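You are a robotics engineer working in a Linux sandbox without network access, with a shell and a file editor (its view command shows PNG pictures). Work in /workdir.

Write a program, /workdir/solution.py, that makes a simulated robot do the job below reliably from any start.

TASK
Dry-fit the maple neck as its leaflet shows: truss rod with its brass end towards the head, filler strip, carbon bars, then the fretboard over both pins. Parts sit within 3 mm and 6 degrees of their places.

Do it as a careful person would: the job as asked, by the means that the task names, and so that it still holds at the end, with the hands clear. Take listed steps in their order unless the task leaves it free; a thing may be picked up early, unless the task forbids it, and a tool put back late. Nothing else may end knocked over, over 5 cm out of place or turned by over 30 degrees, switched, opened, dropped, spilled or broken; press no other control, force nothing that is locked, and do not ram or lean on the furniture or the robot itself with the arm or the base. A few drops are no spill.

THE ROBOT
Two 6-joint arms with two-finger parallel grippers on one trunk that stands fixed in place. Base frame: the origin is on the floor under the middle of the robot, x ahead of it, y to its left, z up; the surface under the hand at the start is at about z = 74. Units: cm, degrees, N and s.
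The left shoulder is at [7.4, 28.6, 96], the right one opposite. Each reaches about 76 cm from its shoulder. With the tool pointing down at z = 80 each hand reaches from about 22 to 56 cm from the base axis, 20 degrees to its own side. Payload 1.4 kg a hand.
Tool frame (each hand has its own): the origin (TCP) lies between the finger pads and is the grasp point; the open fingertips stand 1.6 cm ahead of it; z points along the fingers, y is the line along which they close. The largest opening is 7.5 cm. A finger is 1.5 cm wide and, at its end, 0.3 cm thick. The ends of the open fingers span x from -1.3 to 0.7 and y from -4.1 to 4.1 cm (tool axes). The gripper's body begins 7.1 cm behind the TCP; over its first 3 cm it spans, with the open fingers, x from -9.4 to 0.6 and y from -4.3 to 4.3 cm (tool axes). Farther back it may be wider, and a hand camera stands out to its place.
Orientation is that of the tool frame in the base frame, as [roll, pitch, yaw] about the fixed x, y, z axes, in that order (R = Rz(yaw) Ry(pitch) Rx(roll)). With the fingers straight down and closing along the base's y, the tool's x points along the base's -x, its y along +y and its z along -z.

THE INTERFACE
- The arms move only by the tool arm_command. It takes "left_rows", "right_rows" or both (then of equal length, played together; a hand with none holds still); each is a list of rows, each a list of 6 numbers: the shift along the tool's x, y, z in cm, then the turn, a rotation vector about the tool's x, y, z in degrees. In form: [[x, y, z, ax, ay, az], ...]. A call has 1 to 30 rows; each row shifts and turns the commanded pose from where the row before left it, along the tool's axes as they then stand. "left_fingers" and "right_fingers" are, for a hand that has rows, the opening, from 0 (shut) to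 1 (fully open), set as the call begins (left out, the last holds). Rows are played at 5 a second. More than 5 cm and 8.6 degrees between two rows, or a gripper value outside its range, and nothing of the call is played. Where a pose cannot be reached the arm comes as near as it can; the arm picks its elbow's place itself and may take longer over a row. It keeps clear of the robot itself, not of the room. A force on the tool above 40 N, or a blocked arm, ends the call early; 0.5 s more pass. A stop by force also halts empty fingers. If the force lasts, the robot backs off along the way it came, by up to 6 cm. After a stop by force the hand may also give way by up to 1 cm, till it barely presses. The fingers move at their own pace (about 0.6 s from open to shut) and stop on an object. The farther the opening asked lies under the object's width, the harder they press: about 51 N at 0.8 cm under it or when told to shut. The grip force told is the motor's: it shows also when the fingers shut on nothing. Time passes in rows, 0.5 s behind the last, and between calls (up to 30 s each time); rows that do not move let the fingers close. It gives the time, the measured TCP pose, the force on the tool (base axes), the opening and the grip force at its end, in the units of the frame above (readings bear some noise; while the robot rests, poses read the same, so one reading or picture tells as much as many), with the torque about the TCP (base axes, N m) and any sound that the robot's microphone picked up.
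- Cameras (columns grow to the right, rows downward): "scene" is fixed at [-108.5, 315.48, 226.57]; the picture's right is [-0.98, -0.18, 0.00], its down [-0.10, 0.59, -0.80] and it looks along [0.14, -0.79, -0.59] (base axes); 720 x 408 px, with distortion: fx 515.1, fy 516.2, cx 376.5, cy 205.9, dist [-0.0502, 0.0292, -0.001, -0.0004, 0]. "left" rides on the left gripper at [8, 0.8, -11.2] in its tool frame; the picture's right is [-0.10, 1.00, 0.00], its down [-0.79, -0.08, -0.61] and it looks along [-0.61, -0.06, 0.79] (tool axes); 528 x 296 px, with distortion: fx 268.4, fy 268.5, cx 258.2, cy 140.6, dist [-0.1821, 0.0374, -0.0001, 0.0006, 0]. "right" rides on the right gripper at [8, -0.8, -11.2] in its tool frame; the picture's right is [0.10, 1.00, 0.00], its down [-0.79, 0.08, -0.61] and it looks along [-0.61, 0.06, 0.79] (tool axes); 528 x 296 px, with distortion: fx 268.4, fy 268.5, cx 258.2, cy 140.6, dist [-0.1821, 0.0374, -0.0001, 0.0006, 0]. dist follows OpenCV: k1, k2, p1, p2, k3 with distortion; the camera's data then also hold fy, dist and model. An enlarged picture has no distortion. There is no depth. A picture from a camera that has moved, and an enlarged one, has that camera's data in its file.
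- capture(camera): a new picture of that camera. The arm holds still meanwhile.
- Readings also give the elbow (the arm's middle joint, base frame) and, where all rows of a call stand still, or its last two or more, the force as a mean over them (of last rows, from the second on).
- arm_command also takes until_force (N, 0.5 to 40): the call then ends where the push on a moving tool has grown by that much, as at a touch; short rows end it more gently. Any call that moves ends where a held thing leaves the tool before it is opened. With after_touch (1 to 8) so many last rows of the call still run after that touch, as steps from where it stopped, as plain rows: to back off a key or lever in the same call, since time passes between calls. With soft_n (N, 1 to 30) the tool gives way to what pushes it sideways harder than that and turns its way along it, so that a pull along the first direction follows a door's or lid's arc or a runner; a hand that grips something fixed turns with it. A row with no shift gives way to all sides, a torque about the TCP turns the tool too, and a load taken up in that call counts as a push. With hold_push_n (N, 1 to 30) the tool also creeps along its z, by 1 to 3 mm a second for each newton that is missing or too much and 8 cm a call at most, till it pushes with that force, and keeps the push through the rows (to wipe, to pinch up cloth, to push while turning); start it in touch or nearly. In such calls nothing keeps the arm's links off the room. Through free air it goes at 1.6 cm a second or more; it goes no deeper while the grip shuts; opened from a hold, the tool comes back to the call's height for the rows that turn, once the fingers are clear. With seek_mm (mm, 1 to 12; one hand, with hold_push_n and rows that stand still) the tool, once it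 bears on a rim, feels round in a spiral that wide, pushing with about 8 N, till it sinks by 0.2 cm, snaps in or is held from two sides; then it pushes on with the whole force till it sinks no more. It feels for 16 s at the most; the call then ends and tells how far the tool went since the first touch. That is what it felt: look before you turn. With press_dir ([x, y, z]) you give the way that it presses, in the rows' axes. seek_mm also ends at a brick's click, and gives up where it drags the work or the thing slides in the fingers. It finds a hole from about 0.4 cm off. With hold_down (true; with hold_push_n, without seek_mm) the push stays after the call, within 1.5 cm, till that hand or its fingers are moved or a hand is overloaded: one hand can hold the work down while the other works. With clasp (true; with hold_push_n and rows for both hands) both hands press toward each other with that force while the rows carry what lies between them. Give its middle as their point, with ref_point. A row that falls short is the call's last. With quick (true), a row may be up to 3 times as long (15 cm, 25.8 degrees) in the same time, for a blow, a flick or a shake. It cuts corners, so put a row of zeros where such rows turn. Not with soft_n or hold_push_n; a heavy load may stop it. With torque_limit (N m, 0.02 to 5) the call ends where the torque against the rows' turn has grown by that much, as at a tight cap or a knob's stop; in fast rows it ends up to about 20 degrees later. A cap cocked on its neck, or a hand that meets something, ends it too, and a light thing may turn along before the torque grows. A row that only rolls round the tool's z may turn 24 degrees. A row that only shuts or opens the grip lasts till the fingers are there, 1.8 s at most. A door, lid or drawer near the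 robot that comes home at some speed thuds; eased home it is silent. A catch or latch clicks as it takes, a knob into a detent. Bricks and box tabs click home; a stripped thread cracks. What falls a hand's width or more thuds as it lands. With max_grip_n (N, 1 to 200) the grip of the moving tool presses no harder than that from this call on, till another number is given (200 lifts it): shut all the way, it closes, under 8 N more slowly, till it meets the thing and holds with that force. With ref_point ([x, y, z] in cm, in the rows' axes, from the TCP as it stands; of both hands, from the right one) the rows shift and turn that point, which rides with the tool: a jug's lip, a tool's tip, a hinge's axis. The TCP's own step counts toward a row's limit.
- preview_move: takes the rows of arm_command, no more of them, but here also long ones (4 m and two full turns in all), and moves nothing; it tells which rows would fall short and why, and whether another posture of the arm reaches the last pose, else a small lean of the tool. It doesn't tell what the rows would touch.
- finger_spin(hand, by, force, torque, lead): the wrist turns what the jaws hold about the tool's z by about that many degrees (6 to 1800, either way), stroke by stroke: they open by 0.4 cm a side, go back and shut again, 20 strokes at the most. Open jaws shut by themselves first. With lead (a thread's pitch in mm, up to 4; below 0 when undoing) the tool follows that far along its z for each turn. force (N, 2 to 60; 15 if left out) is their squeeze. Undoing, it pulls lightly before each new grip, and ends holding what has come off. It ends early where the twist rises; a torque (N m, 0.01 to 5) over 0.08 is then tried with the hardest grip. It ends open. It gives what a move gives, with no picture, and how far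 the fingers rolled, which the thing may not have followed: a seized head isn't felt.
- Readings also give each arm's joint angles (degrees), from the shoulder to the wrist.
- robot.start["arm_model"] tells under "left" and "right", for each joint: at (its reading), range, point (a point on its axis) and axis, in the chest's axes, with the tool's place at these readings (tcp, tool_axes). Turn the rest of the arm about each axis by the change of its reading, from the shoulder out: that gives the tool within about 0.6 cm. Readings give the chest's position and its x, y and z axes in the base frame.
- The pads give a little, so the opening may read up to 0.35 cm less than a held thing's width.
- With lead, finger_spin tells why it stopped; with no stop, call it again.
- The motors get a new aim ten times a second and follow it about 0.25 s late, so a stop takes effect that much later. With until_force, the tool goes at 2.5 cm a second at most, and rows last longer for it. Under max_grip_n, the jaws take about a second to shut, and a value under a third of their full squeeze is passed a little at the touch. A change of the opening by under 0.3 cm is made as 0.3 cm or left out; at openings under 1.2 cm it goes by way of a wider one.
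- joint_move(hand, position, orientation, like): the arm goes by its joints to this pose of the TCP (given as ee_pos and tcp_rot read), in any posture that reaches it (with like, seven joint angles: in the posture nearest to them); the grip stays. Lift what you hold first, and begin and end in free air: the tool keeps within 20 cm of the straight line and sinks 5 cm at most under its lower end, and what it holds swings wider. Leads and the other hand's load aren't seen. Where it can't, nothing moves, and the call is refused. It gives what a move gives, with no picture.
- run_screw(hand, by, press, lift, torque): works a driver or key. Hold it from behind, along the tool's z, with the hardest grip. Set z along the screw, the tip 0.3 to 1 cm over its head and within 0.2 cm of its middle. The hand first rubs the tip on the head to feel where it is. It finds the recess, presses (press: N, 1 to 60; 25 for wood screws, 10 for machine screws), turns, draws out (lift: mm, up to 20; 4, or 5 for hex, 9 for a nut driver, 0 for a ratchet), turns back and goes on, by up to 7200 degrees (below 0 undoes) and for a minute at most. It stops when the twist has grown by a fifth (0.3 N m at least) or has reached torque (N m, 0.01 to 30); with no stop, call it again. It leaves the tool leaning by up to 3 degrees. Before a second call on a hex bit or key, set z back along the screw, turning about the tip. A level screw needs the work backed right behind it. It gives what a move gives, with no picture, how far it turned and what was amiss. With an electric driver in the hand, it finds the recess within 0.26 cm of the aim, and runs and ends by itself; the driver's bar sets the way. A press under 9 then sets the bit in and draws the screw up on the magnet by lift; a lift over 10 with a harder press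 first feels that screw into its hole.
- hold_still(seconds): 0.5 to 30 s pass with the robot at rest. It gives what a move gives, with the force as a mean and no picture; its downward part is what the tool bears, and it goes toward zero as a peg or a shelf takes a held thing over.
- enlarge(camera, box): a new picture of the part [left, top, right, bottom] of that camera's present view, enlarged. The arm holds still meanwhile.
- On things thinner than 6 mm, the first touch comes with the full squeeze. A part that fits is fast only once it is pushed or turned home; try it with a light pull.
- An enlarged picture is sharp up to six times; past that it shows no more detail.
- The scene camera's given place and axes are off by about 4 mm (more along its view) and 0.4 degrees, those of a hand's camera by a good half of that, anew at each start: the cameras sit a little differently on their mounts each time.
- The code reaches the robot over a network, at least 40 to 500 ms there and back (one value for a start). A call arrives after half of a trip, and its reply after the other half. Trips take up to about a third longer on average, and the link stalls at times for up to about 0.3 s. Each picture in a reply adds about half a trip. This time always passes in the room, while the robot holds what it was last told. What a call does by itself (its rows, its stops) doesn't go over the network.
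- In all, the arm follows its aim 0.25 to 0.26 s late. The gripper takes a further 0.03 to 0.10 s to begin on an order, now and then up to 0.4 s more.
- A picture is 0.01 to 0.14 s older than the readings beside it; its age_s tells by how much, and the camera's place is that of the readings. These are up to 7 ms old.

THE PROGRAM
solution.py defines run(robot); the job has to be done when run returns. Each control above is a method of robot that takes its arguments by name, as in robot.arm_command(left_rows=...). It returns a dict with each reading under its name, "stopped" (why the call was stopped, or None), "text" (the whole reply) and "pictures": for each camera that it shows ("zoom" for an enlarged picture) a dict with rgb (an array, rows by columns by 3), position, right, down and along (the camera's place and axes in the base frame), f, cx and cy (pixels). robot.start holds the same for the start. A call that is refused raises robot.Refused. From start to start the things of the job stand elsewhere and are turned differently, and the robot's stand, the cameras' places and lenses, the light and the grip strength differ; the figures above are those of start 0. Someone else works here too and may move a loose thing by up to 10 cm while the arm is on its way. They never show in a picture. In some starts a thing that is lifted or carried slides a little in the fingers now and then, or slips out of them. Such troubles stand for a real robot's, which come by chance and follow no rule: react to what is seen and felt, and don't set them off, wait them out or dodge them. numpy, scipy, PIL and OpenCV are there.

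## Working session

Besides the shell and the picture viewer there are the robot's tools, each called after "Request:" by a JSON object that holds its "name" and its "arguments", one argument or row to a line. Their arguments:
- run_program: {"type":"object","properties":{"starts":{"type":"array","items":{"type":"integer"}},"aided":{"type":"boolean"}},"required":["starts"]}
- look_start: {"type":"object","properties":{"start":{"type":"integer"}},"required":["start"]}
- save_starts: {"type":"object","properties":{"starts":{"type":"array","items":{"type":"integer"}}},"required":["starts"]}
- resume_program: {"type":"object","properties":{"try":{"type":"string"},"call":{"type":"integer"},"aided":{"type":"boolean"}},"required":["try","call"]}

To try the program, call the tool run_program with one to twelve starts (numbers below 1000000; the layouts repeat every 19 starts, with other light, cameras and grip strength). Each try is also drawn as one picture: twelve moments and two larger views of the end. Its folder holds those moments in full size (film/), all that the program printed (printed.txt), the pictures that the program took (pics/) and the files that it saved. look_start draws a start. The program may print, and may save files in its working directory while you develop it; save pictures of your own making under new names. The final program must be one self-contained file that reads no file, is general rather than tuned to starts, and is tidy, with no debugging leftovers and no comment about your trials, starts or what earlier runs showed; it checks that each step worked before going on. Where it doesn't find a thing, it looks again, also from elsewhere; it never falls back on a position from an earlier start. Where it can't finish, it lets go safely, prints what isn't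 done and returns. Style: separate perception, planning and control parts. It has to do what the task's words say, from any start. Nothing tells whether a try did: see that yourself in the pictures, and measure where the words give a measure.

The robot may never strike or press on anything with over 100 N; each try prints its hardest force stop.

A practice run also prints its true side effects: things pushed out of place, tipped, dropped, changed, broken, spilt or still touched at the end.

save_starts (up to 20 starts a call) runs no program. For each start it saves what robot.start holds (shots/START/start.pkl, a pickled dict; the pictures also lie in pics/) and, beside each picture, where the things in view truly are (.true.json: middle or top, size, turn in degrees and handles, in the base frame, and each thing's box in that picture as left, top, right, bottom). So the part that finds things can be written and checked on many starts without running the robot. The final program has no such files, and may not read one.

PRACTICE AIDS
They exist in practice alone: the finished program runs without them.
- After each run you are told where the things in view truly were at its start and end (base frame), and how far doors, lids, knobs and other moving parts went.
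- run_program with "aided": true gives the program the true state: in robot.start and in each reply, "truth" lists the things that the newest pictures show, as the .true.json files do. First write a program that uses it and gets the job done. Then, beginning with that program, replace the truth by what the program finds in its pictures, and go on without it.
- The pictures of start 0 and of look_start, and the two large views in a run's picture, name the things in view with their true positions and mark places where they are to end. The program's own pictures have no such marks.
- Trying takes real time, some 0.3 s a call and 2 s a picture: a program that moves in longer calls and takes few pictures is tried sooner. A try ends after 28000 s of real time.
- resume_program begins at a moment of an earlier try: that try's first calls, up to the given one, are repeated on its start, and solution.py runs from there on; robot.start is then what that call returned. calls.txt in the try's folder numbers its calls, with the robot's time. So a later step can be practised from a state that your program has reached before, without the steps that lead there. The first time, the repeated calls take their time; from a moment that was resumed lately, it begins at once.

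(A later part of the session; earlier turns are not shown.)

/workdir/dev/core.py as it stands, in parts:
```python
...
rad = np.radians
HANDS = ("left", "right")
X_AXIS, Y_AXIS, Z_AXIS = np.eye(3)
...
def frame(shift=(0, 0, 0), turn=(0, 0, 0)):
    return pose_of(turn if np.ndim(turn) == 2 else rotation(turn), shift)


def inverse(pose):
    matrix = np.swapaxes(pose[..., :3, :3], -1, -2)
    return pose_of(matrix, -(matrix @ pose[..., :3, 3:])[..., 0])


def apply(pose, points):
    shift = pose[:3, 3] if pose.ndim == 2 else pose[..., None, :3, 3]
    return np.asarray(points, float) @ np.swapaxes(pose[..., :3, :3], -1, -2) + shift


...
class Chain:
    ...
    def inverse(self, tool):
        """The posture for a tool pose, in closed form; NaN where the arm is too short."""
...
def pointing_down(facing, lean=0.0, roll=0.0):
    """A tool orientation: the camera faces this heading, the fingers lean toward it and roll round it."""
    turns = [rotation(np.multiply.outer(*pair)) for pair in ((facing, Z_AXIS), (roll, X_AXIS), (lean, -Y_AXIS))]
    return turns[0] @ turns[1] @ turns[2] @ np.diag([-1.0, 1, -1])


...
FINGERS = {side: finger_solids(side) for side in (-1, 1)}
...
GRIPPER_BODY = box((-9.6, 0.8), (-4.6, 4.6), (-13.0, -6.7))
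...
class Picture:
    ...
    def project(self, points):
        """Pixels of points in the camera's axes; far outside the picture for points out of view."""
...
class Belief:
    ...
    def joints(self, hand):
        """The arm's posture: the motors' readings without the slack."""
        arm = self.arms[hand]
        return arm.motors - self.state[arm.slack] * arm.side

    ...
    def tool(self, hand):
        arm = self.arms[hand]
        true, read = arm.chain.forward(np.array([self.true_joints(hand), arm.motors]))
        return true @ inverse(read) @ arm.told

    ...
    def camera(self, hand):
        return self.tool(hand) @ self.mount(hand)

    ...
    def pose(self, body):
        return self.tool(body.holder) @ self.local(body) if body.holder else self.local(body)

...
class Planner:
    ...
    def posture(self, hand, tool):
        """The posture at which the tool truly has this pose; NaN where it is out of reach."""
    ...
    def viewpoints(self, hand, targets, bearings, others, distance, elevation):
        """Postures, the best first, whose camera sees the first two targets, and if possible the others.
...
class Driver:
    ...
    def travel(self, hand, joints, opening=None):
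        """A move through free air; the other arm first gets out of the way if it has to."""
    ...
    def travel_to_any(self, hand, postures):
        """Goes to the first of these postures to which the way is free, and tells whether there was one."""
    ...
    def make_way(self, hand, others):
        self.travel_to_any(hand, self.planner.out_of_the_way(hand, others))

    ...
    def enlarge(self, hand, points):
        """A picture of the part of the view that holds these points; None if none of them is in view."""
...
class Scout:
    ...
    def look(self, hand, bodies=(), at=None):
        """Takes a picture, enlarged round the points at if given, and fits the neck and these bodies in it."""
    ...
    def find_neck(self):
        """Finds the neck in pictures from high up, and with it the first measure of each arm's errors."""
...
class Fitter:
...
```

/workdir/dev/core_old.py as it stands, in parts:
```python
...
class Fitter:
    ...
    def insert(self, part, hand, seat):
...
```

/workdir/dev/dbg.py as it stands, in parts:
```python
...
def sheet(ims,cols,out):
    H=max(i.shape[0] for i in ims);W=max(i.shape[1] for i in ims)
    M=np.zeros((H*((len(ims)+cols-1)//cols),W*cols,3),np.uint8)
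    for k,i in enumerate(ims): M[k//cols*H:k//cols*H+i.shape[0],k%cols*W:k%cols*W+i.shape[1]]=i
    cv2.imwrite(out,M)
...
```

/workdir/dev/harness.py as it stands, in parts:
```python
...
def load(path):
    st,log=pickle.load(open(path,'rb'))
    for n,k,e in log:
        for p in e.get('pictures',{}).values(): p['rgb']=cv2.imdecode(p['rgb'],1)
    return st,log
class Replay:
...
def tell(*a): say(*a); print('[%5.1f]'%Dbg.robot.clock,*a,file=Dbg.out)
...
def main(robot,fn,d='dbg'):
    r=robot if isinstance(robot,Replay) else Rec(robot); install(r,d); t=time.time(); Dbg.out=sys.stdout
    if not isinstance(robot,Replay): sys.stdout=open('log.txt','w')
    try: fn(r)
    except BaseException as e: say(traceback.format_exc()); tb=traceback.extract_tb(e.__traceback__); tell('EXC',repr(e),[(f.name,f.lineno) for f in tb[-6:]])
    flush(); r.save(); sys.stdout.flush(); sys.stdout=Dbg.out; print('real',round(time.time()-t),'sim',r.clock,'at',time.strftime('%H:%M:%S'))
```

Request:
{"name": "run_program", "arguments": {
  "starts": [11,9,5,18,3],
  "aided": true
}}

```text
start 11: the program ran to its end; ended at 129 s after 88 calls; force stops 0; side effects: none; picture: runs/016_start11/film.png
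truly, at the start (base frame, cm): truss rod middle [35.1, 2.3, 75.7], turned -91.0 degrees; mahogany filler strip middle [29.1, 2.4, 75.5], turned -91.0 degrees; carbon bar middle [32.1, 2.3, 75.7], turned -91.0 degrees; carbon bar middle [38.1, 1.4, 75.7], turned -91.0 degrees; slotted fretboard middle [60.6, -7.2, 75.5], turned -88.0 degrees; strip rest middle [33.6, 2.7, 74.7], turned -91.0 degrees; tuner bushing middle [31.5, 35.5, 75.6], turned -5.0 degrees; fretboard rest middle [60.6, -7.2, 74.6], turned -88.0 degrees; tuner bushing middle [31.5, 38.7, 75.6], turned -22.0 degrees; tuner bushing middle [31.5, 41.9, 75.6], turned -39.0 degrees; bushing block middle [31.5, 43.5, 74.8], turned -90.0 degrees; tuner bushing middle [31.5, 45.1, 75.6], turned -56.0 degrees
truly, at the end (base frame, cm): truss rod middle [35.1, 2.3, 75.7], turned -91.0 degrees; mahogany filler strip middle [29.1, 2.4, 75.5], turned -91.0 degrees; carbon bar middle [32.1, 2.3, 75.7], turned -91.0 degrees; carbon bar middle [38.1, 1.4, 75.7], turned -91.0 degrees; slotted fretboard middle [49.0, 0.0, 77.7], turned -90.0 degrees; bushing block middle [31.5, 43.5, 74.8], turned -90.0 degrees; strip rest middle [33.6, 2.7, 74.7], turned -91.0 degrees; gold tuner middle [33.6, 58.5, 76.0], turned -90.0 degrees; gold tuner middle [33.6, 64.4, 76.0], turned -95.0 degrees; fretboard rest middle [60.6, -7.2, 74.6], turned -88.0 degrees
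[ 15.9] swing right [60.2  -6.42 75.8 ] [ 7.13 11.63 -1.59] [58.39 -6.4  75.8 ]
[ 38.8] swung [-0.12 -0.1   0.04] [0.16 0.03 0.46]
[ 38.8] fretboard right [58.3  -6.27 75.84] grip [-0.04 -0.    1.1 ] [ 0. 32.  0.]
[ 71.9] fretboard in hand 5.2 [ 0.08  0.01 -0.13] [-0.28  0.28 -0.55]
[ 85.4] hover WW [ 0.32 -0.05  0.73  0.31 -0.1   1.24  0.3  -0.15  1.74]
[ 96.5] first_pin WW [ 0.05 -0.06  0.31  0.04 -0.1   0.85  0.03 -0.14  1.39]
[ 98.5] second_pin/settle WW [ 0.03 -0.08  0.26  0.02 -0.1   0.84  0.01 -0.12  1.43]
[100.4] second_pin/settle WW [ 0.01 -0.09  0.26  0.01 -0.06  0.85  0.   -0.02  1.44]
[109.8] second_pin WW [ 0.02  0.02  0.15  0.01 -0.01  0.23  0.01 -0.04  0.3 ]
[123.1] left True [ 0.04  0.03  0.1   0.04  0.01  0.09  0.04 -0.    0.08]
real 199 sim 129.0 at 02:59:08

start 9: the program ran to its end; ended at 138 s after 94 calls; force stops 0; side effects: none; picture: runs/016_start9/film.png
truly, at the start (base frame, cm): truss rod middle [40.9, 3.7, 75.7], turned -87.0 degrees; mahogany filler strip middle [34.9, 3.4, 75.5], turned -87.0 degrees; carbon bar middle [37.9, 3.5, 75.7], turned -87.0 degrees; carbon bar middle [44.0, 3.0, 75.7], turned -87.0 degrees; slotted fretboard middle [64.7, 0.7, 75.5], turned -91.0 degrees; strip rest middle [39.4, 3.9, 74.7], turned -87.0 degrees; tuner bushing middle [36.5, 35.5, 75.6], turned -5.0 degrees; tuner bushing middle [36.5, 38.7, 75.6], turned -22.0 degrees; tuner bushing middle [36.5, 41.9, 75.6], turned -39.0 degrees; bushing block middle [36.5, 43.5, 74.8], turned -90.0 degrees; tuner bushing middle [36.5, 45.1, 75.6], turned -56.0 degrees; slotted bone nut middle [41.8, 43.5, 74.5], turned -86.0 degrees; tuner bushing middle [36.5, 48.3, 75.6], turned -73.0 degrees; tuner bushing middle [36.5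, 51.5, 75.6], turned -90.0 degrees; fretboard rest middle [64.7, 0.7, 74.6], turned -91.0 degrees
truly, at the end (base frame, cm): carbon bar middle [44.0, 3.0, 75.7], turned -87.0 degrees; slotted fretboard middle [64.0, 0.5, 75.5], turned -87.0 degrees; fretboard rest middle [64.7, 0.7, 74.6], turned -91.0 degrees; neck leaflet middle [80.8, 8.5, 87.3], turned -88.0 degrees; strip rest middle [39.4, 3.9, 74.7], turned -87.0 degrees
[ 20.6] swing left [64.93  1.35 75.81] [-0.73 10.64 -1.57] [63.91  1.31 75.81]
[ 42.8] swung [-0.19  0.07  0.02] [ 0.11  0.01 -0.76]
[ 42.8] fretboard left [63.96  1.51 75.83] grip [-5.49 -0.16  0.51] [ 10.57 -31.65   0.12]
[ 69.4] TROUBLE the fingers did not get to the fretboard
[ 75.5] fretboard left [63.94  1.56 75.85] grip [-5.47 -0.16  0.48] [ 10.57 -31.65   0.12]
[100.7] TROUBLE the fingers did not get to the fretboard
[106.5] fretboard left [64.12  1.42 75.86] grip [-5.47 -0.16  0.47] [ 10.57 -31.65   0.12]
[131.6] TROUBLE the fingers did not get to the fretboard
[137.7] EXC Trouble('the fretboard could not be fitted') [('main', 67), ('job', 4), ('run', 1879), ('fit', 1874)]
real 188 sim 137.7 at 02:58:57

start 5: the program ran to its end; ended at 125 s after 86 calls; force stops 1, the hardest at 40 N; side effects: none; picture: runs/016_start5/film.png
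truly, at the start (base frame, cm): truss rod middle [40.7, -17.2, 75.7], turned -83.0 degrees; mahogany filler strip middle [34.7, -17.9, 75.5], turned -83.0 degrees; carbon bar middle [37.7, -17.6, 75.7], turned -83.0 degrees; carbon bar middle [43.8, -17.6, 75.7], turned -83.0 degrees; slotted fretboard middle [65.0, -15.0, 75.5], turned -91.0 degrees; strip rest middle [39.2, -17.0, 74.7], turned -83.0 degrees; tuner bushing middle [36.5, 25.5, 75.6], turned -5.0 degrees; tuner bushing middle [36.5, 28.7, 75.6], turned -22.0 degrees; tuner bushing middle [36.5, 31.9, 75.6], turned -39.0 degrees; fretboard rest middle [65.0, -15.0, 74.6], turned -91.0 degrees; bushing block middle [36.5, 33.5, 74.8], turned -90.0 degrees; tuner bushing middle [36.5, 35.1, 75.6], turned -56.0 degrees; slotted bone nut middle [41.8, 33.5, 74.5], turned -86.0 degrees
truly, at the end (base frame, cm): carbon bar middle [43.8, -17.6, 75.7], turned -83.0 degrees; slotted fretboard middle [64.2, -15.0, 75.5], turned -94.0 degrees; fretboard rest middle [64.9, -15.0, 74.6], turned -92.0 degrees; neck leaflet middle [80.8, -14.6, 87.3], turned -90.0 degrees; strip rest middle [39.2, -17.0, 74.7], turned -83.0 degrees; bushing block middle [36.5, 33.5, 74.8], turned -90.0 degrees; tuner leaflet middle [82.9, 46.5, 87.3], turned -90.0 degrees; neck rest middle [64.0, 52.6, 75.0], turned -90.0 degrees
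[ 18.6] swing right [ 65.91 -15.32  75.81] [ 5.02 10.98 -1.58] [ 64.78 -15.24  75.81]
[ 40.7] swung [-0.03  0.57  0.02] [0.23 0.01 1.75]
[ 40.7] fretboard right [ 65.34 -15.27  75.83] grip [-0.42 -0.19  0.51] [11.4  31.37 -3.04]
[ 67.3] TROUBLE the fingers did not get to the fretboard
[ 72.3] fretboard right [ 65.37 -15.17  75.84] grip [-0.43 -0.19  0.5 ] [11.4  31.37 -3.04]
[ 96.7] TROUBLE the fingers did not get to the fretboard
[102.5] fretboard right [ 65.36 -15.21  75.85] grip [-0.44 -0.19  0.48] [11.4  31.37 -3.04]
[120.4] TROUBLE the right arm did not finish a move: stopped in row 13 (right hand): the force on the tool passed its limit at 40 N (the readings are from after the stop); the commanded pose is now the measured one
[125.3] EXC Trouble('the fretboard could not be fitted') [('main', 67), ('job', 4), ('run', 1879), ('fit', 1874)]
real 164 sim 125.3 at 02:59:05

start 18: the program ran to its end; ended at 104 s after 65 calls; force stops 0; side effects: none; picture: runs/016_start18/film.png
truly, at the start (base frame, cm): truss rod middle [39.9, -10.4, 75.7], turned -86.0 degrees; mahogany filler strip middle [33.9, -10.8, 75.5], turned -86.0 degrees; carbon bar middle [36.9, -10.7, 75.7], turned -86.0 degrees; carbon bar middle [42.9, -11.0, 75.7], turned -86.0 degrees; slotted fretboard middle [65.9, -14.7, 75.5], turned -87.0 degrees; strip rest middle [38.3, -10.1, 74.7], turned -86.0 degrees; tuner bushing middle [36.5, 25.5, 75.6], turned -5.0 degrees; tuner bushing middle [36.5, 28.7, 75.6], turned -22.0 degrees; tuner bushing middle [36.5, 31.9, 75.6], turned -39.0 degrees; bushing block middle [36.5, 33.5, 74.8], turned -90.0 degrees; tuner bushing middle [36.5, 35.1, 75.6], turned -56.0 degrees; slotted bone nut middle [41.8, 33.5, 74.5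], turned -86.0 degrees; fretboard rest middle [65.9, -14.7, 74.6], turned -87.0 degrees; tuner bushing middle [36.5, 38.3, 75.6], turned -73.0 degrees
truly, at the end (base frame, cm): truss rod middle [39.9, -10.4, 75.7], turned -86.0 degrees; mahogany filler strip middle [33.9, -10.8, 75.5], turned -86.0 degrees; carbon bar middle [36.9, -10.7, 75.7], turned -86.0 degrees; carbon bar middle [42.9, -11.0, 75.7], turned -86.0 degrees; slotted fretboard middle [64.3, -14.6, 75.5], turned -93.0 degrees; fretboard rest middle [65.8, -14.7, 74.6], turned -87.0 degrees; neck leaflet middle [83.3, -18.1, 87.3], turned -90.0 degrees; strip rest middle [38.3, -10.1, 74.7], turned -86.0 degrees; bushing block middle [36.5, 33.5, 74.8], turned -90.0 degrees; tuner leaflet middle [82.9, 46.5, 87.3], turned -90.0 degrees
[ 22.0] swing right [ 67.11 -12.98  75.8 ] [ 4.67 11.88 -1.61] [ 65.3  -13.01  75.8 ]
[ 48.7] swung [-0.6   0.45  0.03] [0.19 0.01 2.12]
[ 48.7] fretboard right [ 65.78 -12.43  75.83] grip [ 1.55 -0.25  0.51] [13.03 30.75 -8.87]
[ 64.5] TROUBLE the right arm was held back
[ 69.4] fretboard right [ 65.93 -12.2   75.83] grip [ 1.55 -0.24  0.5 ] [13.03 30.75 -8.87]
[ 82.2] TROUBLE the right arm was held back
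[ 87.0] fretboard right [ 66.01 -12.07  75.83] grip [ 1.55 -0.24  0.5 ] [13.03 30.75 -8.87]
[ 99.4] TROUBLE the right arm was held back
[104.1] EXC Trouble('the fretboard could not be fitted') [('main', 67), ('job', 4), ('run', 1879), ('fit', 1874)]
real 137 sim 104.1 at 02:58:06

start 3: the program ran to its end; ended at 115 s after 88 calls; force stops 0; side effects: none; picture: runs/016_start3/film.png
truly, at the start (base frame, cm): truss rod middle [34.9, -8.9, 75.7], turned -95.0 degrees; mahogany filler strip middle [29.0, -8.3, 75.5], turned -95.0 degrees; carbon bar middle [32.0, -8.7, 75.7], turned -95.0 degrees; carbon bar middle [37.8, -10.1, 75.7], turned -95.0 degrees; slotted fretboard middle [59.4, -8.1, 75.5], turned -90.0 degrees; strip rest middle [33.5, -8.4, 74.7], turned -95.0 degrees; tuner bushing middle [31.5, 30.5, 75.6], turned -5.0 degrees; tuner bushing middle [31.5, 33.7, 75.6], turned -22.0 degrees; tuner bushing middle [31.5, 36.9, 75.6], turned -39.0 degrees; fretboard rest middle [59.4, -8.1, 74.6], turned -90.0 degrees; bushing block middle [31.5, 38.5, 74.8], turned -90.0 degrees; tuner bushing middle [31.5, 40.1, 75.6], turned -56.0 degrees; slotted bone nut middle [36.8, 38.5, 74.5], turned -86.0 degrees; tuner bushing middle [31.5, 43.3, 75.6], turned -73.0 degrees
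truly, at the end (base frame, cm): truss rod middle [34.9, -8.9, 75.7], turned -95.0 degrees; mahogany filler strip middle [29.0, -8.3, 75.5], turned -95.0 degrees; carbon bar middle [32.0, -8.7, 75.7], turned -95.0 degrees; carbon bar middle [37.8, -10.1, 75.7], turned -95.0 degrees; slotted fretboard middle [49.0, -5.1, 77.7], turned -90.0 degrees; bushing block middle [31.5, 38.5, 74.8], turned -90.0 degrees; strip rest middle [33.5, -8.4, 74.7], turned -95.0 degrees; fretboard rest middle [59.4, -8.1, 74.6], turned -90.0 degrees
[ 14.8] swing right [59.77 -7.13 75.8 ] [ 3.06 10.22 -1.61] [58.63 -7.11 75.8 ]
[ 35.9] swung [-0.28  0.85  0.02] [0.19 0.02 1.51]
[ 35.9] fretboard right [59.5  -6.88 75.82] grip [-0.04 -0.05  1.1 ] [ 0.84 31.99 -2.92]
[ 55.3] fretboard in hand 5.2 [0.22 0.05 0.07] [-1.32  0.2   1.61]
[ 67.7] hover WW [ 0.5   0.06  0.68  0.49  0.02  1.22  0.48 -0.02  1.77]
[ 71.3] hover WW [ 0.43  0.05  0.66  0.42 -0.    1.12  0.41 -0.05  1.57]
[ 74.8] hover WW [0.34 0.   0.82 0.34 0.02 1.27 0.33 0.04 1.72]
[ 85.5] first_pin WW [ 0.06 -0.02  0.14  0.05 -0.11  0.74  0.03 -0.21  1.35]
[ 87.1] second_pin/settle WW [ 0.05 -0.05  0.15  0.04 -0.1   0.74  0.03 -0.15  1.32]
[ 88.6] second_pin/settle WW [ 0.01 -0.05  0.18  0.01  0.01  0.75  0.01  0.07  1.31]
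[ 97.4] second_pin WW [ 0.06  0.03  0.09  0.05 -0.01  0.17  0.05 -0.04  0.25]
[109.6] left True [ 0.07  0.02  0.07  0.07  0.    0.1   0.07 -0.02  0.13]
real 190 sim 115.1 at 02:58:58
```

```bash
cd /workdir && for s in 9 5 18; do echo == $s; awk '/swung/{f=1} f' runs/016_start$s/log.txt | cut -c1-170 | head -30 | grep -v "pic.* l z\|pic.* r z1.0" ; done
```

```text
== 9
[ 42.8] swung [-0.19  0.07  0.02] [ 0.11  0.01 -0.76]
[ 42.8] fretboard left [63.96  1.51 75.83] grip [-5.49 -0.16  0.51] [ 10.57 -31.65   0.12]
   go l 46s #35 [63.5  5.9 83.1] dq [ -2.7  11.5 -23.5  24.5 -29.2   7.5] eq [ 0.   0.4 -1.3  0.5 -0.1  0.1] e [ 0.19 -0.09  0.27] F [-7.5, 0.5, 1.3] gap 7.51
   go r 48s #36 [ 60.7 -21.9  85.4] dq [-0.3  1.3 -2.5  1.2  0.1 -0.1] eq [ 0.1 -0.1  0.2 -0.2  0.2  0.2] e [-0.02  0.07 -0.02] F [-7.9, -1.2, -0.3] gap 7.51
   pic 25 r z2.8 neck 37/1.00 boar 235/0.99/0.98
[ 47.9] see [3, 3, 3]
   go l 52s #40 [63.8  6.  78.9] dq [-0.   3.5  3.9 -7.1  0.1 -0.2] eq [-0.4 -0.7  0.5 -1.3 -0.1 -0.3] e [0.58 0.34 0.64] F [-3.7, 1.7, 3.0] gap 6.99
[ 51.6] grasp miss [-0.19  0.61  2.16]
   go l 54s #42 [63.8  5.6 78.4] dq [ 0.5  2.4 -0.5 -0.4  0.   0.4] eq [-0.4 -0.7 -0.9 -0.2 -1.4 -0.1] e [ 0.65 -0.06  1.57] F [1.8, 1.6, 4.0] gap 6.99
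[ 54.3] grasp miss [0.08 0.62 1.27]
   go l 58s #44 [63.9  5.6 78.1] dq [0.4 0.5 0.8 0.3 1.  0.1] eq [-0.2 -0.4 -1.1  0.2  0.4 -0.1] e [0.62 0.13 0.96] F [-1.3, 3.2, 6.2] gap 6.99
[ 58.0] grasp miss [-0.    0.71  1.09]
   go l 62s #46 [63.8  5.6 78.1] dq [ 0.2  0.5  1.1 -0.1 -0.3  0.1] eq [-0.2 -1.  -0.1 -0.9  0.3  0.1] e [0.74 0.1  1.17] F [-5.1, 3.7, 7.7] gap 6.99
[ 61.8] grasp miss [-0.01  0.72  1.12]
   go l 66s #48 [63.8  5.6 78. ] dq [ 0.2  1.   0.1  0.9 -0.3 -0.1] eq [-0.2 -0.3 -1.4  0.2  0.2 -0.2] e [0.69 0.11 1.05] F [0.5, 2.1, 8.9] gap 6.96
[ 65.7] grasp miss [0.06 0.66 1.08]
   go l 69s #50 [63.8  5.6 78. ] dq [ 0.2  0.3  1.4 -0.1 -0.2  0.2] eq [-0.2 -0.6 -0.8 -0.4  0.2  0.2] e [0.73 0.1  1.1 ] F [4.7, 2.6, 9.2] gap 6.96
[ 69.4] grasp miss [0.05 0.72 1.09]
[ 69.4] TROUBLE the fingers did not get to the fretboard
   go l 76s #54 [62.6  6.1 80. ] dq [-0.  -5.3 -3.   8.3  0.1  0. ] eq [0.1 3.7 0.2 1.8 0.3 0.2] e [-1.52  0.29 -4.27] F [9.2, -1.2, -0.2] gap 7.48
[ 75.5] fretboard left [63.94  1.56 75.85] grip [-5.47 -0.16  0.48] [ 10.57 -31.65   0.12]
   go l 77s #55 [62.9  5.9 81.9] dq [ 0.  -3.1  0.8 -1.  -0.6 -0.3] eq [-0.   0.9 -0.   0.3 -0.2 -0.1] e [-0.3   0.06 -0.89] F [7.7, -0.4, -2.8] gap 7.48
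== 5
[ 40.7] swung [-0.03  0.57  0.02] [0.23 0.01 1.75]
[ 40.7] fretboard right [ 65.34 -15.27  75.83] grip [-0.42 -0.19  0.51] [11.4  31.37 -3.04]
   go r 44s #33 [ 64.3 -14.   82.2] dq [  2.4  13.3 -24.1  21.  -29.4  12.7] eq [ 0.1 -0.2  0.   0.1  0.2  0.3] e [-0.01  0.09  0.11] F [-4.9, -0.4, 0.2] gap 7.51
   go l 46s #34 [61.   9.2 84.2] dq [ -3.2   1.1  -1.9   0.9 -10.9 -14.7] eq [-0.1 -0.  -0.1  0.2 -0.2 -0. ] e [-0.02  0.04  0.04] F [-7.7, 1.7, 0.5] gap 7.51
[ 46.1] see [3, 3, 3]
   go r 50s #38 [ 64.4 -14.3  77.7] dq [-0.1  4.   2.6 -6.8 -0.2 -0.2] eq [-0.3 -0.2  0.1  0.  -0.  -0.3] e [ 0.09 -0.28  0.16] F [-9.6, -1.0, 2.7] gap 6.99
   pic 25 r z2.4 neck 26/1.00 boar 77/1.00/1.00
[ 49.8] grasp miss [0.23 0.34 1.68]
   go r 52s #40 [ 64.6 -14.4  76.4] dq [ 0.3  1.9 -0.1 -1.5 -0.   0.3] eq [-0.2 -0.5  0.4 -0.4  0.3  0.3] e [ 0.24 -0.26  0.28] F [-6.7, -2.0, 3.4] gap 6.99
   pic 26 r z2.2 neck 26/1.00 boar 77/1.00/1.00
[ 52.5] grasp miss [0.31 0.45 0.3 ]
   go r 56s #42 [ 64.4 -14.   76.4] dq [ 0.2  0.5 -0.4  0.4 -0.3 -0.3] eq [-0.  -0.  -0.6  0.3 -0.1  0.1] e [0.16 0.   0.3 ] F [2.2, -1.7, 3.2] gap 6.99
   pic 27 r z2.2 neck 23/1.00 boar 76/1.00/1.00
[ 56.2] grasp miss [-0.05  0.34  0.35]
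   go r 60s #44 [ 64.4 -14.3  76.4] dq [ 0.   0.   0.5 -0.2  0.1 -0.1] eq [-0.3 -0.2 -0.2  0.2 -0.1 -0.1] e [ 0.18 -0.31  0.35] F [-0.1, -2.5, 3.1] gap 6.99
   pic 28 r z2.2 neck 25/1.00 boar 76/1.00/1.00
[ 59.9] grasp miss [0.24 0.36 0.34]
   go r 64s #46 [ 64.4 -13.9  76.4] dq [ 0.3  0.2  0.2 -0.1  0.   0.1] eq [ 0.1 -0.2  0.  -0.2  0.1  0. ] e [0.13 0.04 0.25] F [-3.7, -1.5, 2.5] gap 6.99
   pic 29 r z2.2 neck 28/1.00 boar 77/1.00/1.00
[ 63.6] grasp miss [-0.13  0.3   0.34]
   go r 67s #48 [ 64.4 -14.   76.4] dq [-0.1  0.3 -0.   0.2 -0.1 -0. ] eq [-0.  -0.8  1.  -1.  -0.   0.2] e [ 0.17 -0.01  0.33] F [-0.1, -1.7, 4.1] gap 6.99
   pic 30 r z2.2 neck 25/1.00 boar 76/1.00/1.00
[ 67.3] grasp miss [-0.07  0.36  0.38]
[ 67.3] TROUBLE the fingers did not get to the fretboard
   go r 72s #51 [ 64.3 -13.6  81.2] dq [-0.  -5.  -3.7  8.8 -0.  -0. ] eq [ 0.5  1.7 -1.   0.9  0.6  0. ] e [-0.45  0.38 -1.37] F [0.7, -0.5, -2.1] gap 7.48
[ 72.3] fretboard right [ 65.37 -15.17  75.84] grip [-0.43 -0.19  0.5 ] [11.4  31.37 -3.04]
   go r 74s #52 [ 64.  -13.8  81.1] dq [-0.6 -1.2  0.8  0.3 -0.9 -0.4] eq [0.7 0.9 0.  0.2 0.3 0.1] e [-0.45  0.58 -0.96] F [1.9, -0.1, 1.1] gap 7.48
== 18
[ 48.7] swung [-0.6   0.45  0.03] [0.19 0.01 2.12]
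[ 48.7] fretboard right [ 65.78 -12.43  75.83] grip [ 1.55 -0.25  0.51] [13.03 30.75 -8.87]
   go r 54s #33 [ 65.  -16.2  82.3] dq [  1.   13.2 -28.   31.5 -25.9  20.9] eq [ 0.   0.9 -2.9  1.2 -0.3 -0.4] e [0.4  0.15 0.64] F [4.5, -0.2, 1.0] gap 7.49
   go l 55s #34 [59.6  7.8 85.2] dq [-0.7  2.  -3.4  1.1 -1.3 -1.3] eq [-0.2 -0.4  0.9 -0.7 -0.1  0.1] e [-0.    0.17 -0.  ] F [-6.1, 2.7, -0.2] gap 7.49
[ 55.3] see [3, 3, 3]
   go r 60s #38 [ 64.9 -16.8  78.2] dq [ 0.   3.5  3.9 -7.5  0.3  0.6] eq [-0.5 -1.4  0.5  0.8 -0.1 -0. ] e [ 0.08 -0.51  1.02] F [-1.3, -2.3, 6.3] gap 7.0
   pic 25 r z2.4 neck 28/1.00 boar 77/1.00/1.00
[ 60.0] grasp miss [0.52 0.17 2.45]
   go r 64s #41 [ 65.1 -16.9  78.2] dq [ 0.5  3.1 -0.6 -2.2  0.1 -0.1] eq [-0.5 -2.7 -0.2  2.5 -0.2  0.9] e [ 0.34 -0.53  2.54] F [4.2, -0.2, -0.1] gap 7.0
[ 64.5] TROUBLE the right arm was held back
   go r 69s #43 [ 65.4 -17.   84.4] dq [-0.1 -3.  -7.5 10.6  0.  -0. ] eq [ 0.   1.1 -2.4  1.1 -0.3  0.1] e [0.16 0.09 0.11] F [6.4, 0.7, -0.8] gap 7.49
[ 69.4] fretboard right [ 65.93 -12.2   75.83] grip [ 1.55 -0.24  0.5 ] [13.03 30.75 -8.87]
   go r 71s #44 [ 64.8 -16.2  82.9] dq [ 0.5 -1.2  8.3 -6.6  0.5 -0.8] eq [ 0.1 -2.   1.3 -0.   0.4  0.1] e [ 0.01 -0.    1.23] F [-15.2, -1.3, 1.1] gap 7.49
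   go l 73s #45 [59.7  7.9 85.3] dq [ 0.2  0.3 -0.7  0.7  0.  -0.1] eq [-0.2 -0.2  0.7 -0.7 -0.   0. ] e [ 0.04  0.23 -0.09] F [-5.3, 2.3, -0.2] gap 7.49
[ 73.0] see [3, 3, 3]
   go r 78s #49 [ 65.2 -16.6  78.2] dq [-0.   6.1  1.4 -6.6 -0.4 -0.1] eq [-0.4 -0.3 -1.4  1.4 -0.1  0. ] e [ 0.34 -0.35  0.97] F [-4.1, -1.3, 4.8] gap 7.0
   pic 29 r z2.4 neck 29/1.00 boar 71/0.99/1.00
[ 77.9] grasp miss [0.31 0.41 2.54]
   go r 82s #52 [ 65.3 -16.7  78.4] dq [ 0.3  2.1  1.4 -2.7  0.1 -0. ] eq [-0.4 -2.9  0.2  1.5 -0.6  0.9] e [ 0.48 -0.34  2.69] F [8.7, -0.1, 0.2] gap 7.0
[ 82.2] TROUBLE the right arm was held back
   go r 87s #54 [ 65.7 -17.   84. ] dq [ 0.  -3.5 -6.7 10.1  0.   0.1] eq [-0.   1.3 -1.5  0.6 -0.   0.1] e [ 0.07 -0.05 -0.53] F [4.9, 0.0, -1.9] gap 7.49
[ 87.0] fretboard right [ 66.01 -12.07  75.83] grip [ 1.55 -0.24  0.5 ] [13.03 30.75 -8.87]
   go r 89s #55 [ 64.6 -16.3  81. ] dq [ 0.5 -0.1  4.8 -3.3  0.5 -0.9] eq [ 0.1 -0.4  2.  -1.2  0.3  0.2] e [-0.23 -0.02 -0.63] F [-15.0, -0.4, 1.6] gap 7.49
   go l 91s #56 [59.8  7.9 85.2] dq [ 0.2  0.2 -0.5  0.7  0.  -0.1] eq [-0.2 -0.2  0.5 -0.7 -0.   0.1] e [ 0.11  0.16 -0.04] F [-4.2, 0.1, -0.2] gap 7.49
```

```bash
cd /workdir && ls runs/016_start9/film runs/016_start18/film runs/016_start5/film | tr '\n' ' '; python3 - <<'EOF'
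import cv2,sys,glob
sys.path.insert(0,'/workdir/dev')
from dbg import sheet
ims=[]
for s,ns in ((9,(24,25,27,29)),(18,(22,23,25,26)),(5,(22,23,26,29))):
    for n in ns[1:]: ims.append(cv2.imread(f'runs/016_start{s}/dbg/{n:03d}.jpg'))
sheet(ims,3,'v/s.png')
EOF
```

```text
runs/016_start18/film: 00_0s.png 01_13s.png 02_19s.png 03_31s.png 04_39s.png 05_54s.png 06_60s.png 07_71s.png 08_78s.png 09_89s.png 10_95s.png 11_104s.png  runs/016_start5/film: 00_0s.png 01_12s.png 02_26s.png 03_32s.png 04_44s.png 05_56s.png 06_69s.png 07_82s.png 08_97s.png 09_102s.png 10_116s.png 11_125s.png  runs/016_start9/film: 00_0s.png 01_12s.png 02_28s.png 03_40s.png 04_52s.png 05_66s.png 06_71s.png 07_83s.png 08_97s.png 09_108s.png 10_124s.png 11_138s.png 
```

View /workdir/v/s.png

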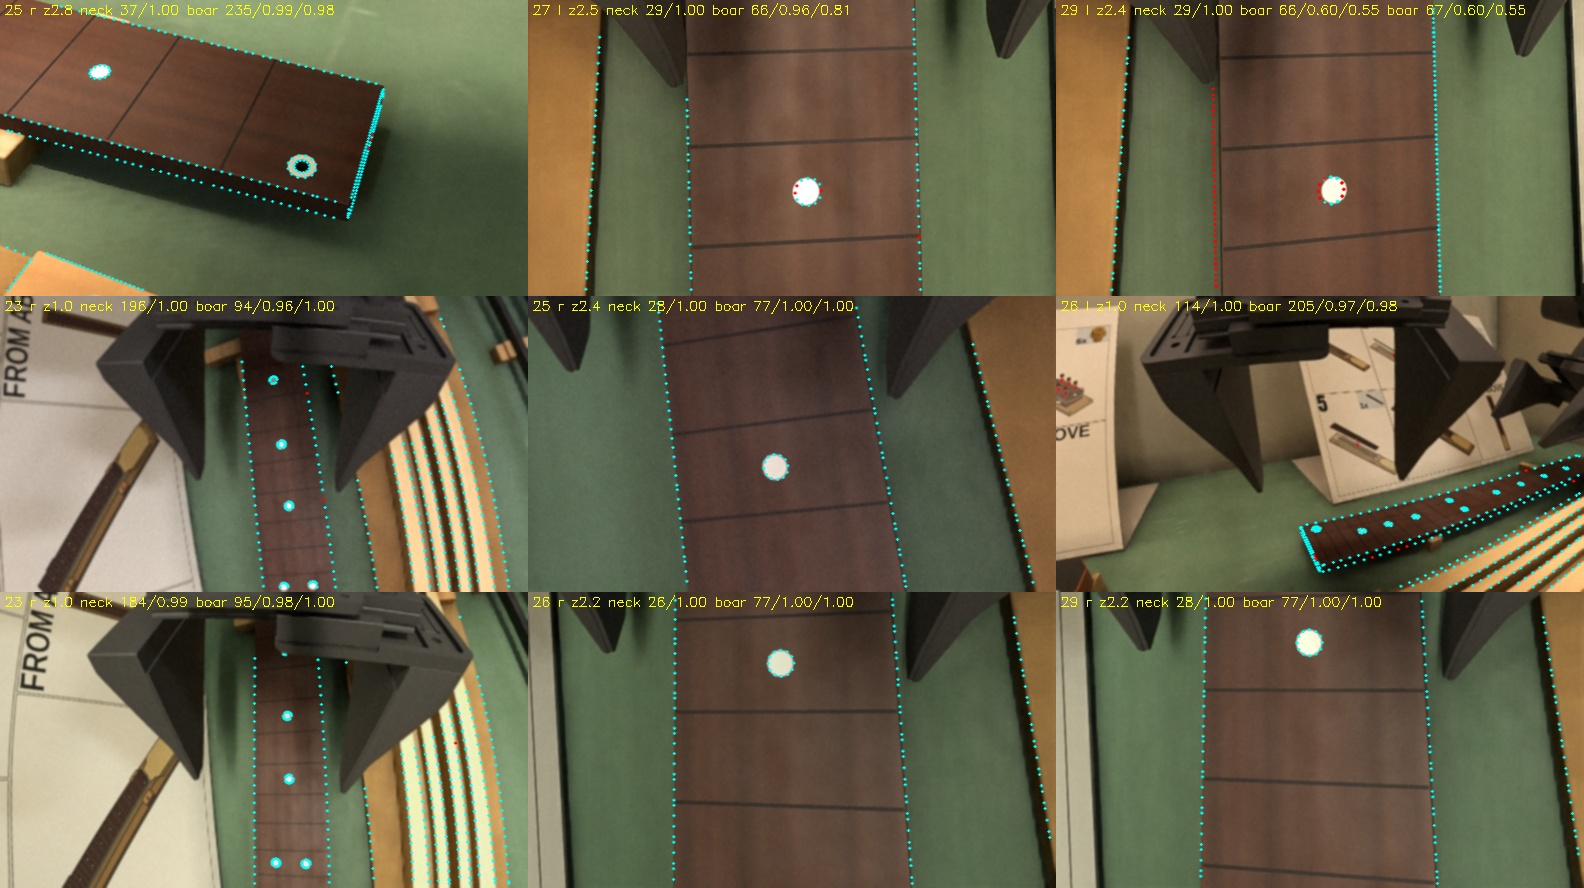

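View /workdir/runs/016_start18/film.png

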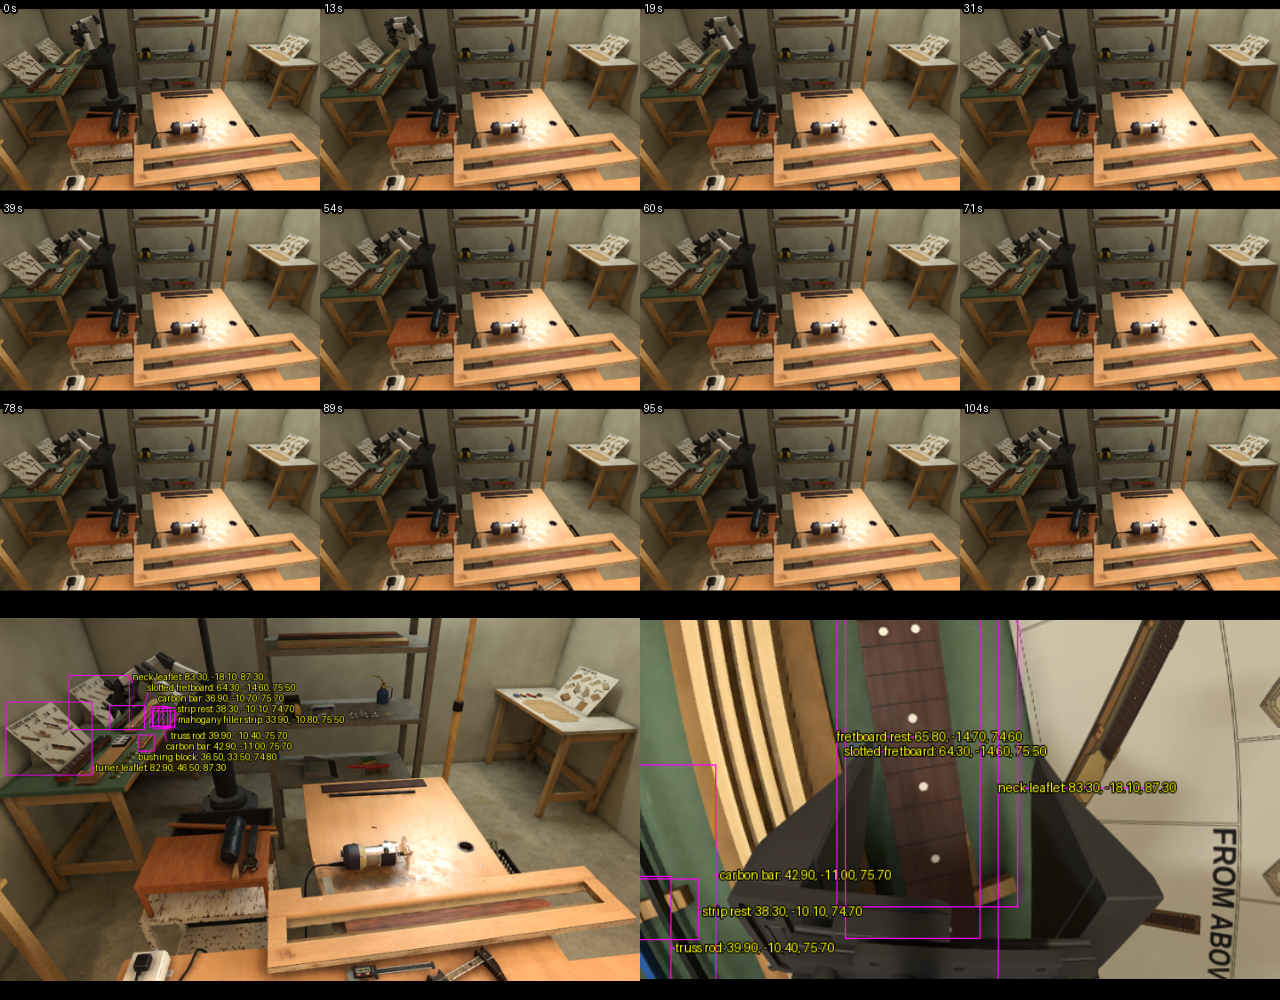

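```bash
cd /workdir && cat > /tmp/c.py <<'EOF'
import sys; sys.path.insert(0,'/workdir/dev')
from harness import *
core.tell=lambda *a:None
for run in sys.argv[1:]:
    r=Replay('/workdir/runs/'+run+'/rec.pkl'); F=Fitter(r); F.parts=F.parts[4:]; B=F.belief; cnt=[0]
    def say(*a):
        if a[0]=='grasp miss' and F.swung:
            h=[h for h in HANDS if 6<B.arms[h].gap<7.2][0]; T=inverse(B.pose(F.neck))@B.tool(h); g=B.arms[h].gap
            print(run,'miss',a[1],'tcp',T[:3,3],'x',T[:3,0],'z',T[:3,2]); cnt[0]+=1
            if cnt[0]==2:
                for nm,p in dict(cam=(8,0,-11.2),b1=(-9.4,4.3,-7.1),b2=(-9.4,-4.3,-7.1),f1=(-9.4,g/2+2.4,-7.1),f2=(-9.4,-g/2-2.4,-7.1),m1=(-5.2,g/2+2.3,-4),m2=(-5.2,-g/2-2.3,-4),t1=(0,g/2,1.6),t2=(0,-g/2,1.6)).items(): print('  ',nm,apply(T,p))
                raise SystemExit
    core.say=say
    try: F.run()
    except SystemExit as e: print(e)
EOF
python3 /tmp/c.py 016_start9 016_start5 016_start18; python3 - <<'EOF'
import sys; sys.path.insert(0,'/workdir/dev')
from harness import *
ims=[]
for run,idx in (('016_start18',(26,30)),('016_start9',(23,)),('016_start5',(22,))):
    st,log=load(f'/workdir/runs/{run}/rec.pkl'); P=[list(e['pictures'].values())[0]['rgb'] for n,k,e in log if n in('capture','enlarge')]
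    ims+=[cv2.resize(P[i-1][::-1,::-1,::-1],None,fx=1.5,fy=1.5,interpolation=cv2.INTER_CUBIC) for i in idx]
ims=[(255*(i/255.)**.6).astype(np.uint8) for i in ims]
sheet(ims,2,'/workdir/v/s.png')
EOF
```

```text
016_start9 miss [-0.19  0.61  2.16] tcp [-6.4   9.92  1.14] x [ 0.85 -0.02  0.53] z [ 0.52  0.23 -0.82]
016_start9 miss [0.08 0.62 1.27] tcp [-6.14  9.95  0.24] x [ 0.84 -0.02  0.54] z [ 0.53  0.22 -0.82]
   cam [-5.39  7.29 13.72]
   b1 [-17.37   4.37   0.08]
   b2 [-18.27  12.75   1.79]
   f1 [-17.2    2.81  -0.24]
   f2 [-18.43  14.3    2.1 ]
   m1 [-12.03   3.52  -0.47]
   m2 [-13.25  14.81   1.83]
   t1 [-4.92  6.9  -1.76]
   t2 [-5.65 13.72 -0.37]

016_start5 miss [0.23 0.34 1.68] tcp [ 4.79 10.37  0.66] x [-0.85  0.06  0.52] z [-0.5   0.25 -0.83]
016_start5 miss [0.31 0.45 0.3 ] tcp [ 4.86 10.47 -0.72] x [-0.85  0.06  0.52] z [-0.49  0.26 -0.83]
   cam [ 3.54  8.11 12.78]
   b1 [17.15 12.18  1.11]
   b2 [15.53  3.89 -0.5 ]
   f1 [17.45 13.72  1.41]
   f2 [15.24  2.36 -0.8 ]
   m1 [12.34 14.7   0.99]
   m2 [10.16  3.52 -1.18]
   t1 [ 4.73 14.26 -1.4 ]
   t2 [ 3.42  7.52 -2.71]

016_start18 miss [0.52 0.17 2.45] tcp [ 6.54 10.07  1.43] x [-0.84  0.14  0.52] z [-0.47  0.29 -0.83]
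016_start18 miss [0.31 0.41 2.54] tcp [ 6.29 10.31  1.51] x [-0.84  0.13  0.53] z [-0.47  0.3  -0.83]
   cam [ 4.87  8.05 15.01]
   b1 [18.69 10.99  3.25]
   b2 [16.38  2.86  1.64]
   f1 [19.12 12.5   3.55]
   f2 [15.94  1.35  1.34]
   m1 [14.1  13.9   3.17]
   m2 [10.98  2.94  1.  ]
   t1 [ 6.47 14.1   0.84]
   t2 [ 4.59  7.48 -0.47]
```

View /workdir/v/s.png

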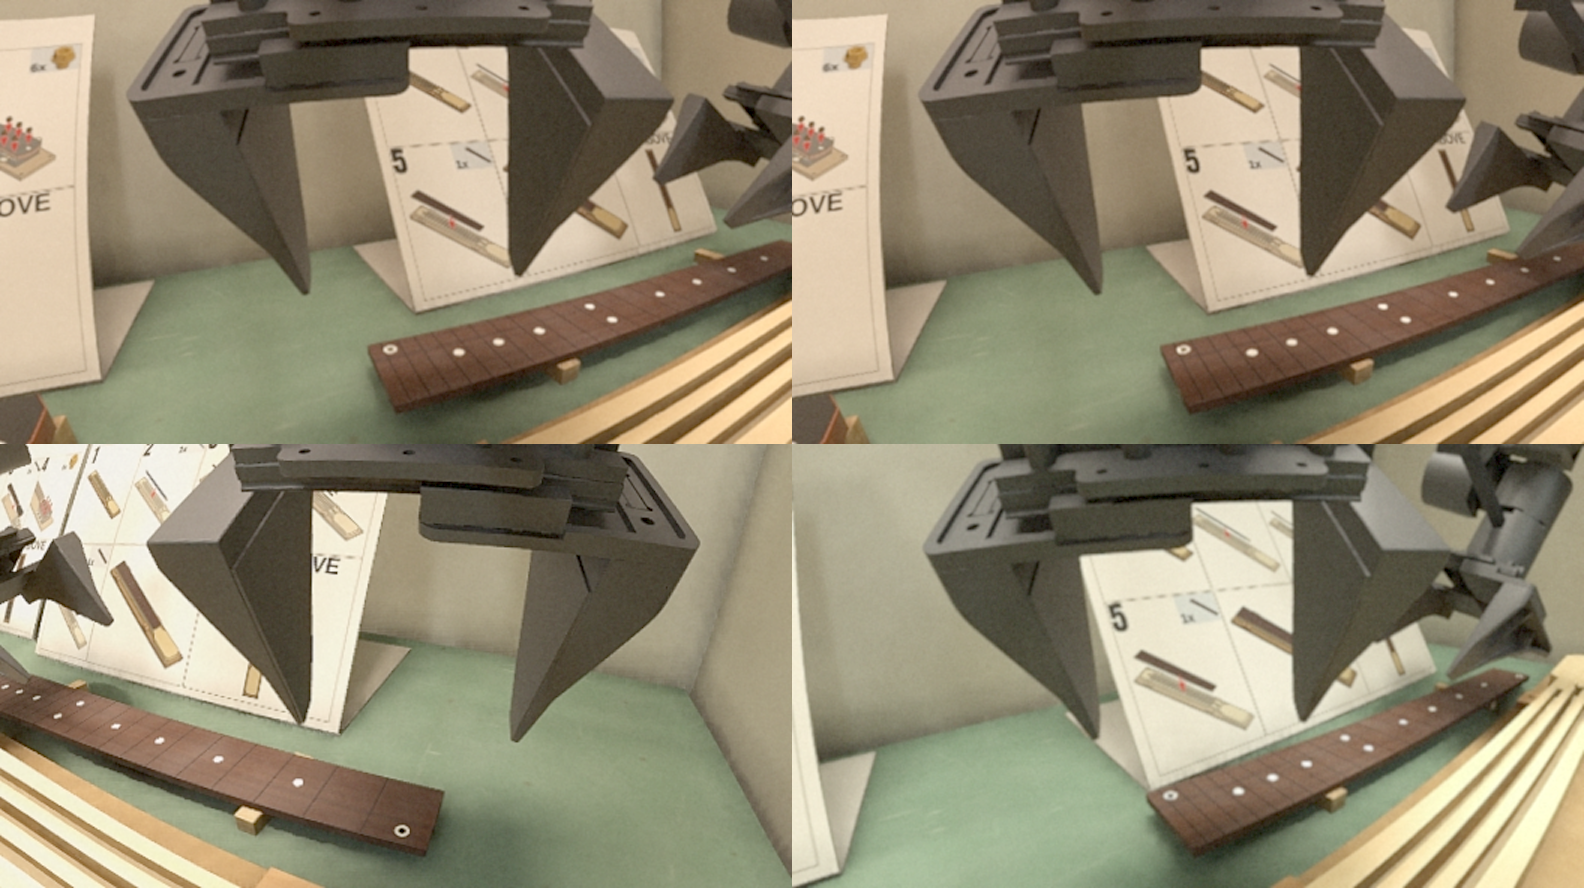

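```bash
cd /workdir && cat > solution.py <<'EOF'
import sys; sys.path.insert(0,'/workdir/dev')
from harness import *
def job(robot):
    F=Fitter(robot); F.scout.find_neck(); B,P,D=F.belief,F.planner,F.driver; out=[]
    D.make_way('left',B.joints('right'))
    for facing,lean in((0,0),(90,0),(-90,0),(45,0),(-45,0),(90,30),(-90,30),(-90,-30)):
        q=P.posture('right',frame((42,-8,86),pointing_down(rad(facing),rad(lean))))
        try: D.travel('right',q)
        except Trouble as t: tell(t); continue
        F.scout.look('right')
        T=B.tool('right'); tg=apply(T,[(-4,0,-3),(-4,0,-8),(0,0,1.6),(8,0,-11)])
        if D.travel_to_any('left',P.viewpoints('left',tg,[rad(110)],B.joints('right'),30,20)):
            F.scout.look('left'); D.enlarge('left',apply(T,[(x,y,z) for x in(-10,9) for y in(-6,6) for z in(2,-12)]))
            out.append((B.arms['left'].picture,inverse(B.camera('left'))@B.tool('right')))
    pickle.dump(out,open('hand.pkl','wb')); tell(len(out))
def run(robot): main(robot,job)
EOF
```

```text
(no output)
```

Request:
{"name": "run_program", "arguments": {
  "starts": [11],
  "aided": true
}}

```text
start 11: the program ran to its end; ended at 90 s after 48 calls; force stops 0; side effects: none; picture: runs/017_start11/film.png
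truly, at the start (base frame, cm): truss rod middle [35.1, 2.3, 75.7], turned -91.0 degrees; mahogany filler strip middle [29.1, 2.4, 75.5], turned -91.0 degrees; carbon bar middle [32.1, 2.3, 75.7], turned -91.0 degrees; carbon bar middle [38.1, 1.4, 75.7], turned -91.0 degrees; slotted fretboard middle [60.6, -7.2, 75.5], turned -88.0 degrees; strip rest middle [33.6, 2.7, 74.7], turned -91.0 degrees; tuner bushing middle [31.5, 35.5, 75.6], turned -5.0 degrees; fretboard rest middle [60.6, -7.2, 74.6], turned -88.0 degrees; tuner bushing middle [31.5, 38.7, 75.6], turned -22.0 degrees; tuner bushing middle [31.5, 41.9, 75.6], turned -39.0 degrees; bushing block middle [31.5, 43.5, 74.8], turned -90.0 degrees; tuner bushing middle [31.5, 45.1, 75.6], turned -56.0 degrees
truly, at the end (base frame, cm): truss rod middle [35.1, 2.3, 75.7], turned -91.0 degrees; mahogany filler strip middle [29.1, 2.4, 75.5], turned -91.0 degrees; carbon bar middle [32.1, 2.3, 75.7], turned -91.0 degrees; carbon bar middle [38.1, 1.4, 75.7], turned -91.0 degrees; slotted fretboard middle [60.6, -7.2, 75.5], turned -88.0 degrees; strip rest middle [33.6, 2.7, 74.7], turned -91.0 degrees; fretboard rest middle [60.6, -7.2, 74.6], turned -88.0 degrees; neck leaflet middle [78.2, -5.9, 87.3], turned -90.0 degrees
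[ 77.7] the right arm has no free way
[ 89.7] 7
real 110 sim 89.7 at 03:04:28
```

```bash
cd /workdir && cat > /tmp/h.py <<'EOF'
import sys; sys.path.insert(0,'/workdir/dev')
from harness import *
H=pickle.load(open('/workdir/runs/017_start11/hand.pkl','rb')); ims=[]
for k,(p,T) in enumerate(H):
    sc=1.5
    im=cv2.resize((255*(p.rgb/255)**.6).astype(np.uint8)[...,::-1],None,fx=sc,fy=sc,interpolation=cv2.INTER_CUBIC)
    for side in(-1,1):
        for s in FINGERS[side]:
            px=(p.project(apply(T@frame(side*3.75*Y_AXIS),s.corners))+.5)*sc
            cv2.polylines(im,[cv2.convexHull(px.astype(np.int32))],True,(255,255,0) if side>0 else (0,255,255),1)
    px=(p.project(apply(T,GRIPPER_BODY.corners))+.5)*sc; cv2.polylines(im,[cv2.convexHull(px.astype(np.int32))],True,(255,0,255),1)
    im=im[::-1,::-1].copy(); cv2.putText(im,f'{k} eye {inverse(T)[:3,3].round()}',(4,14),0,.5,(0,0,255),1); ims.append(im)
sheet(ims[:6],2,'/workdir/v/s.png')
EOF
python3 /tmp/h.py
```

```text
(no output)
```

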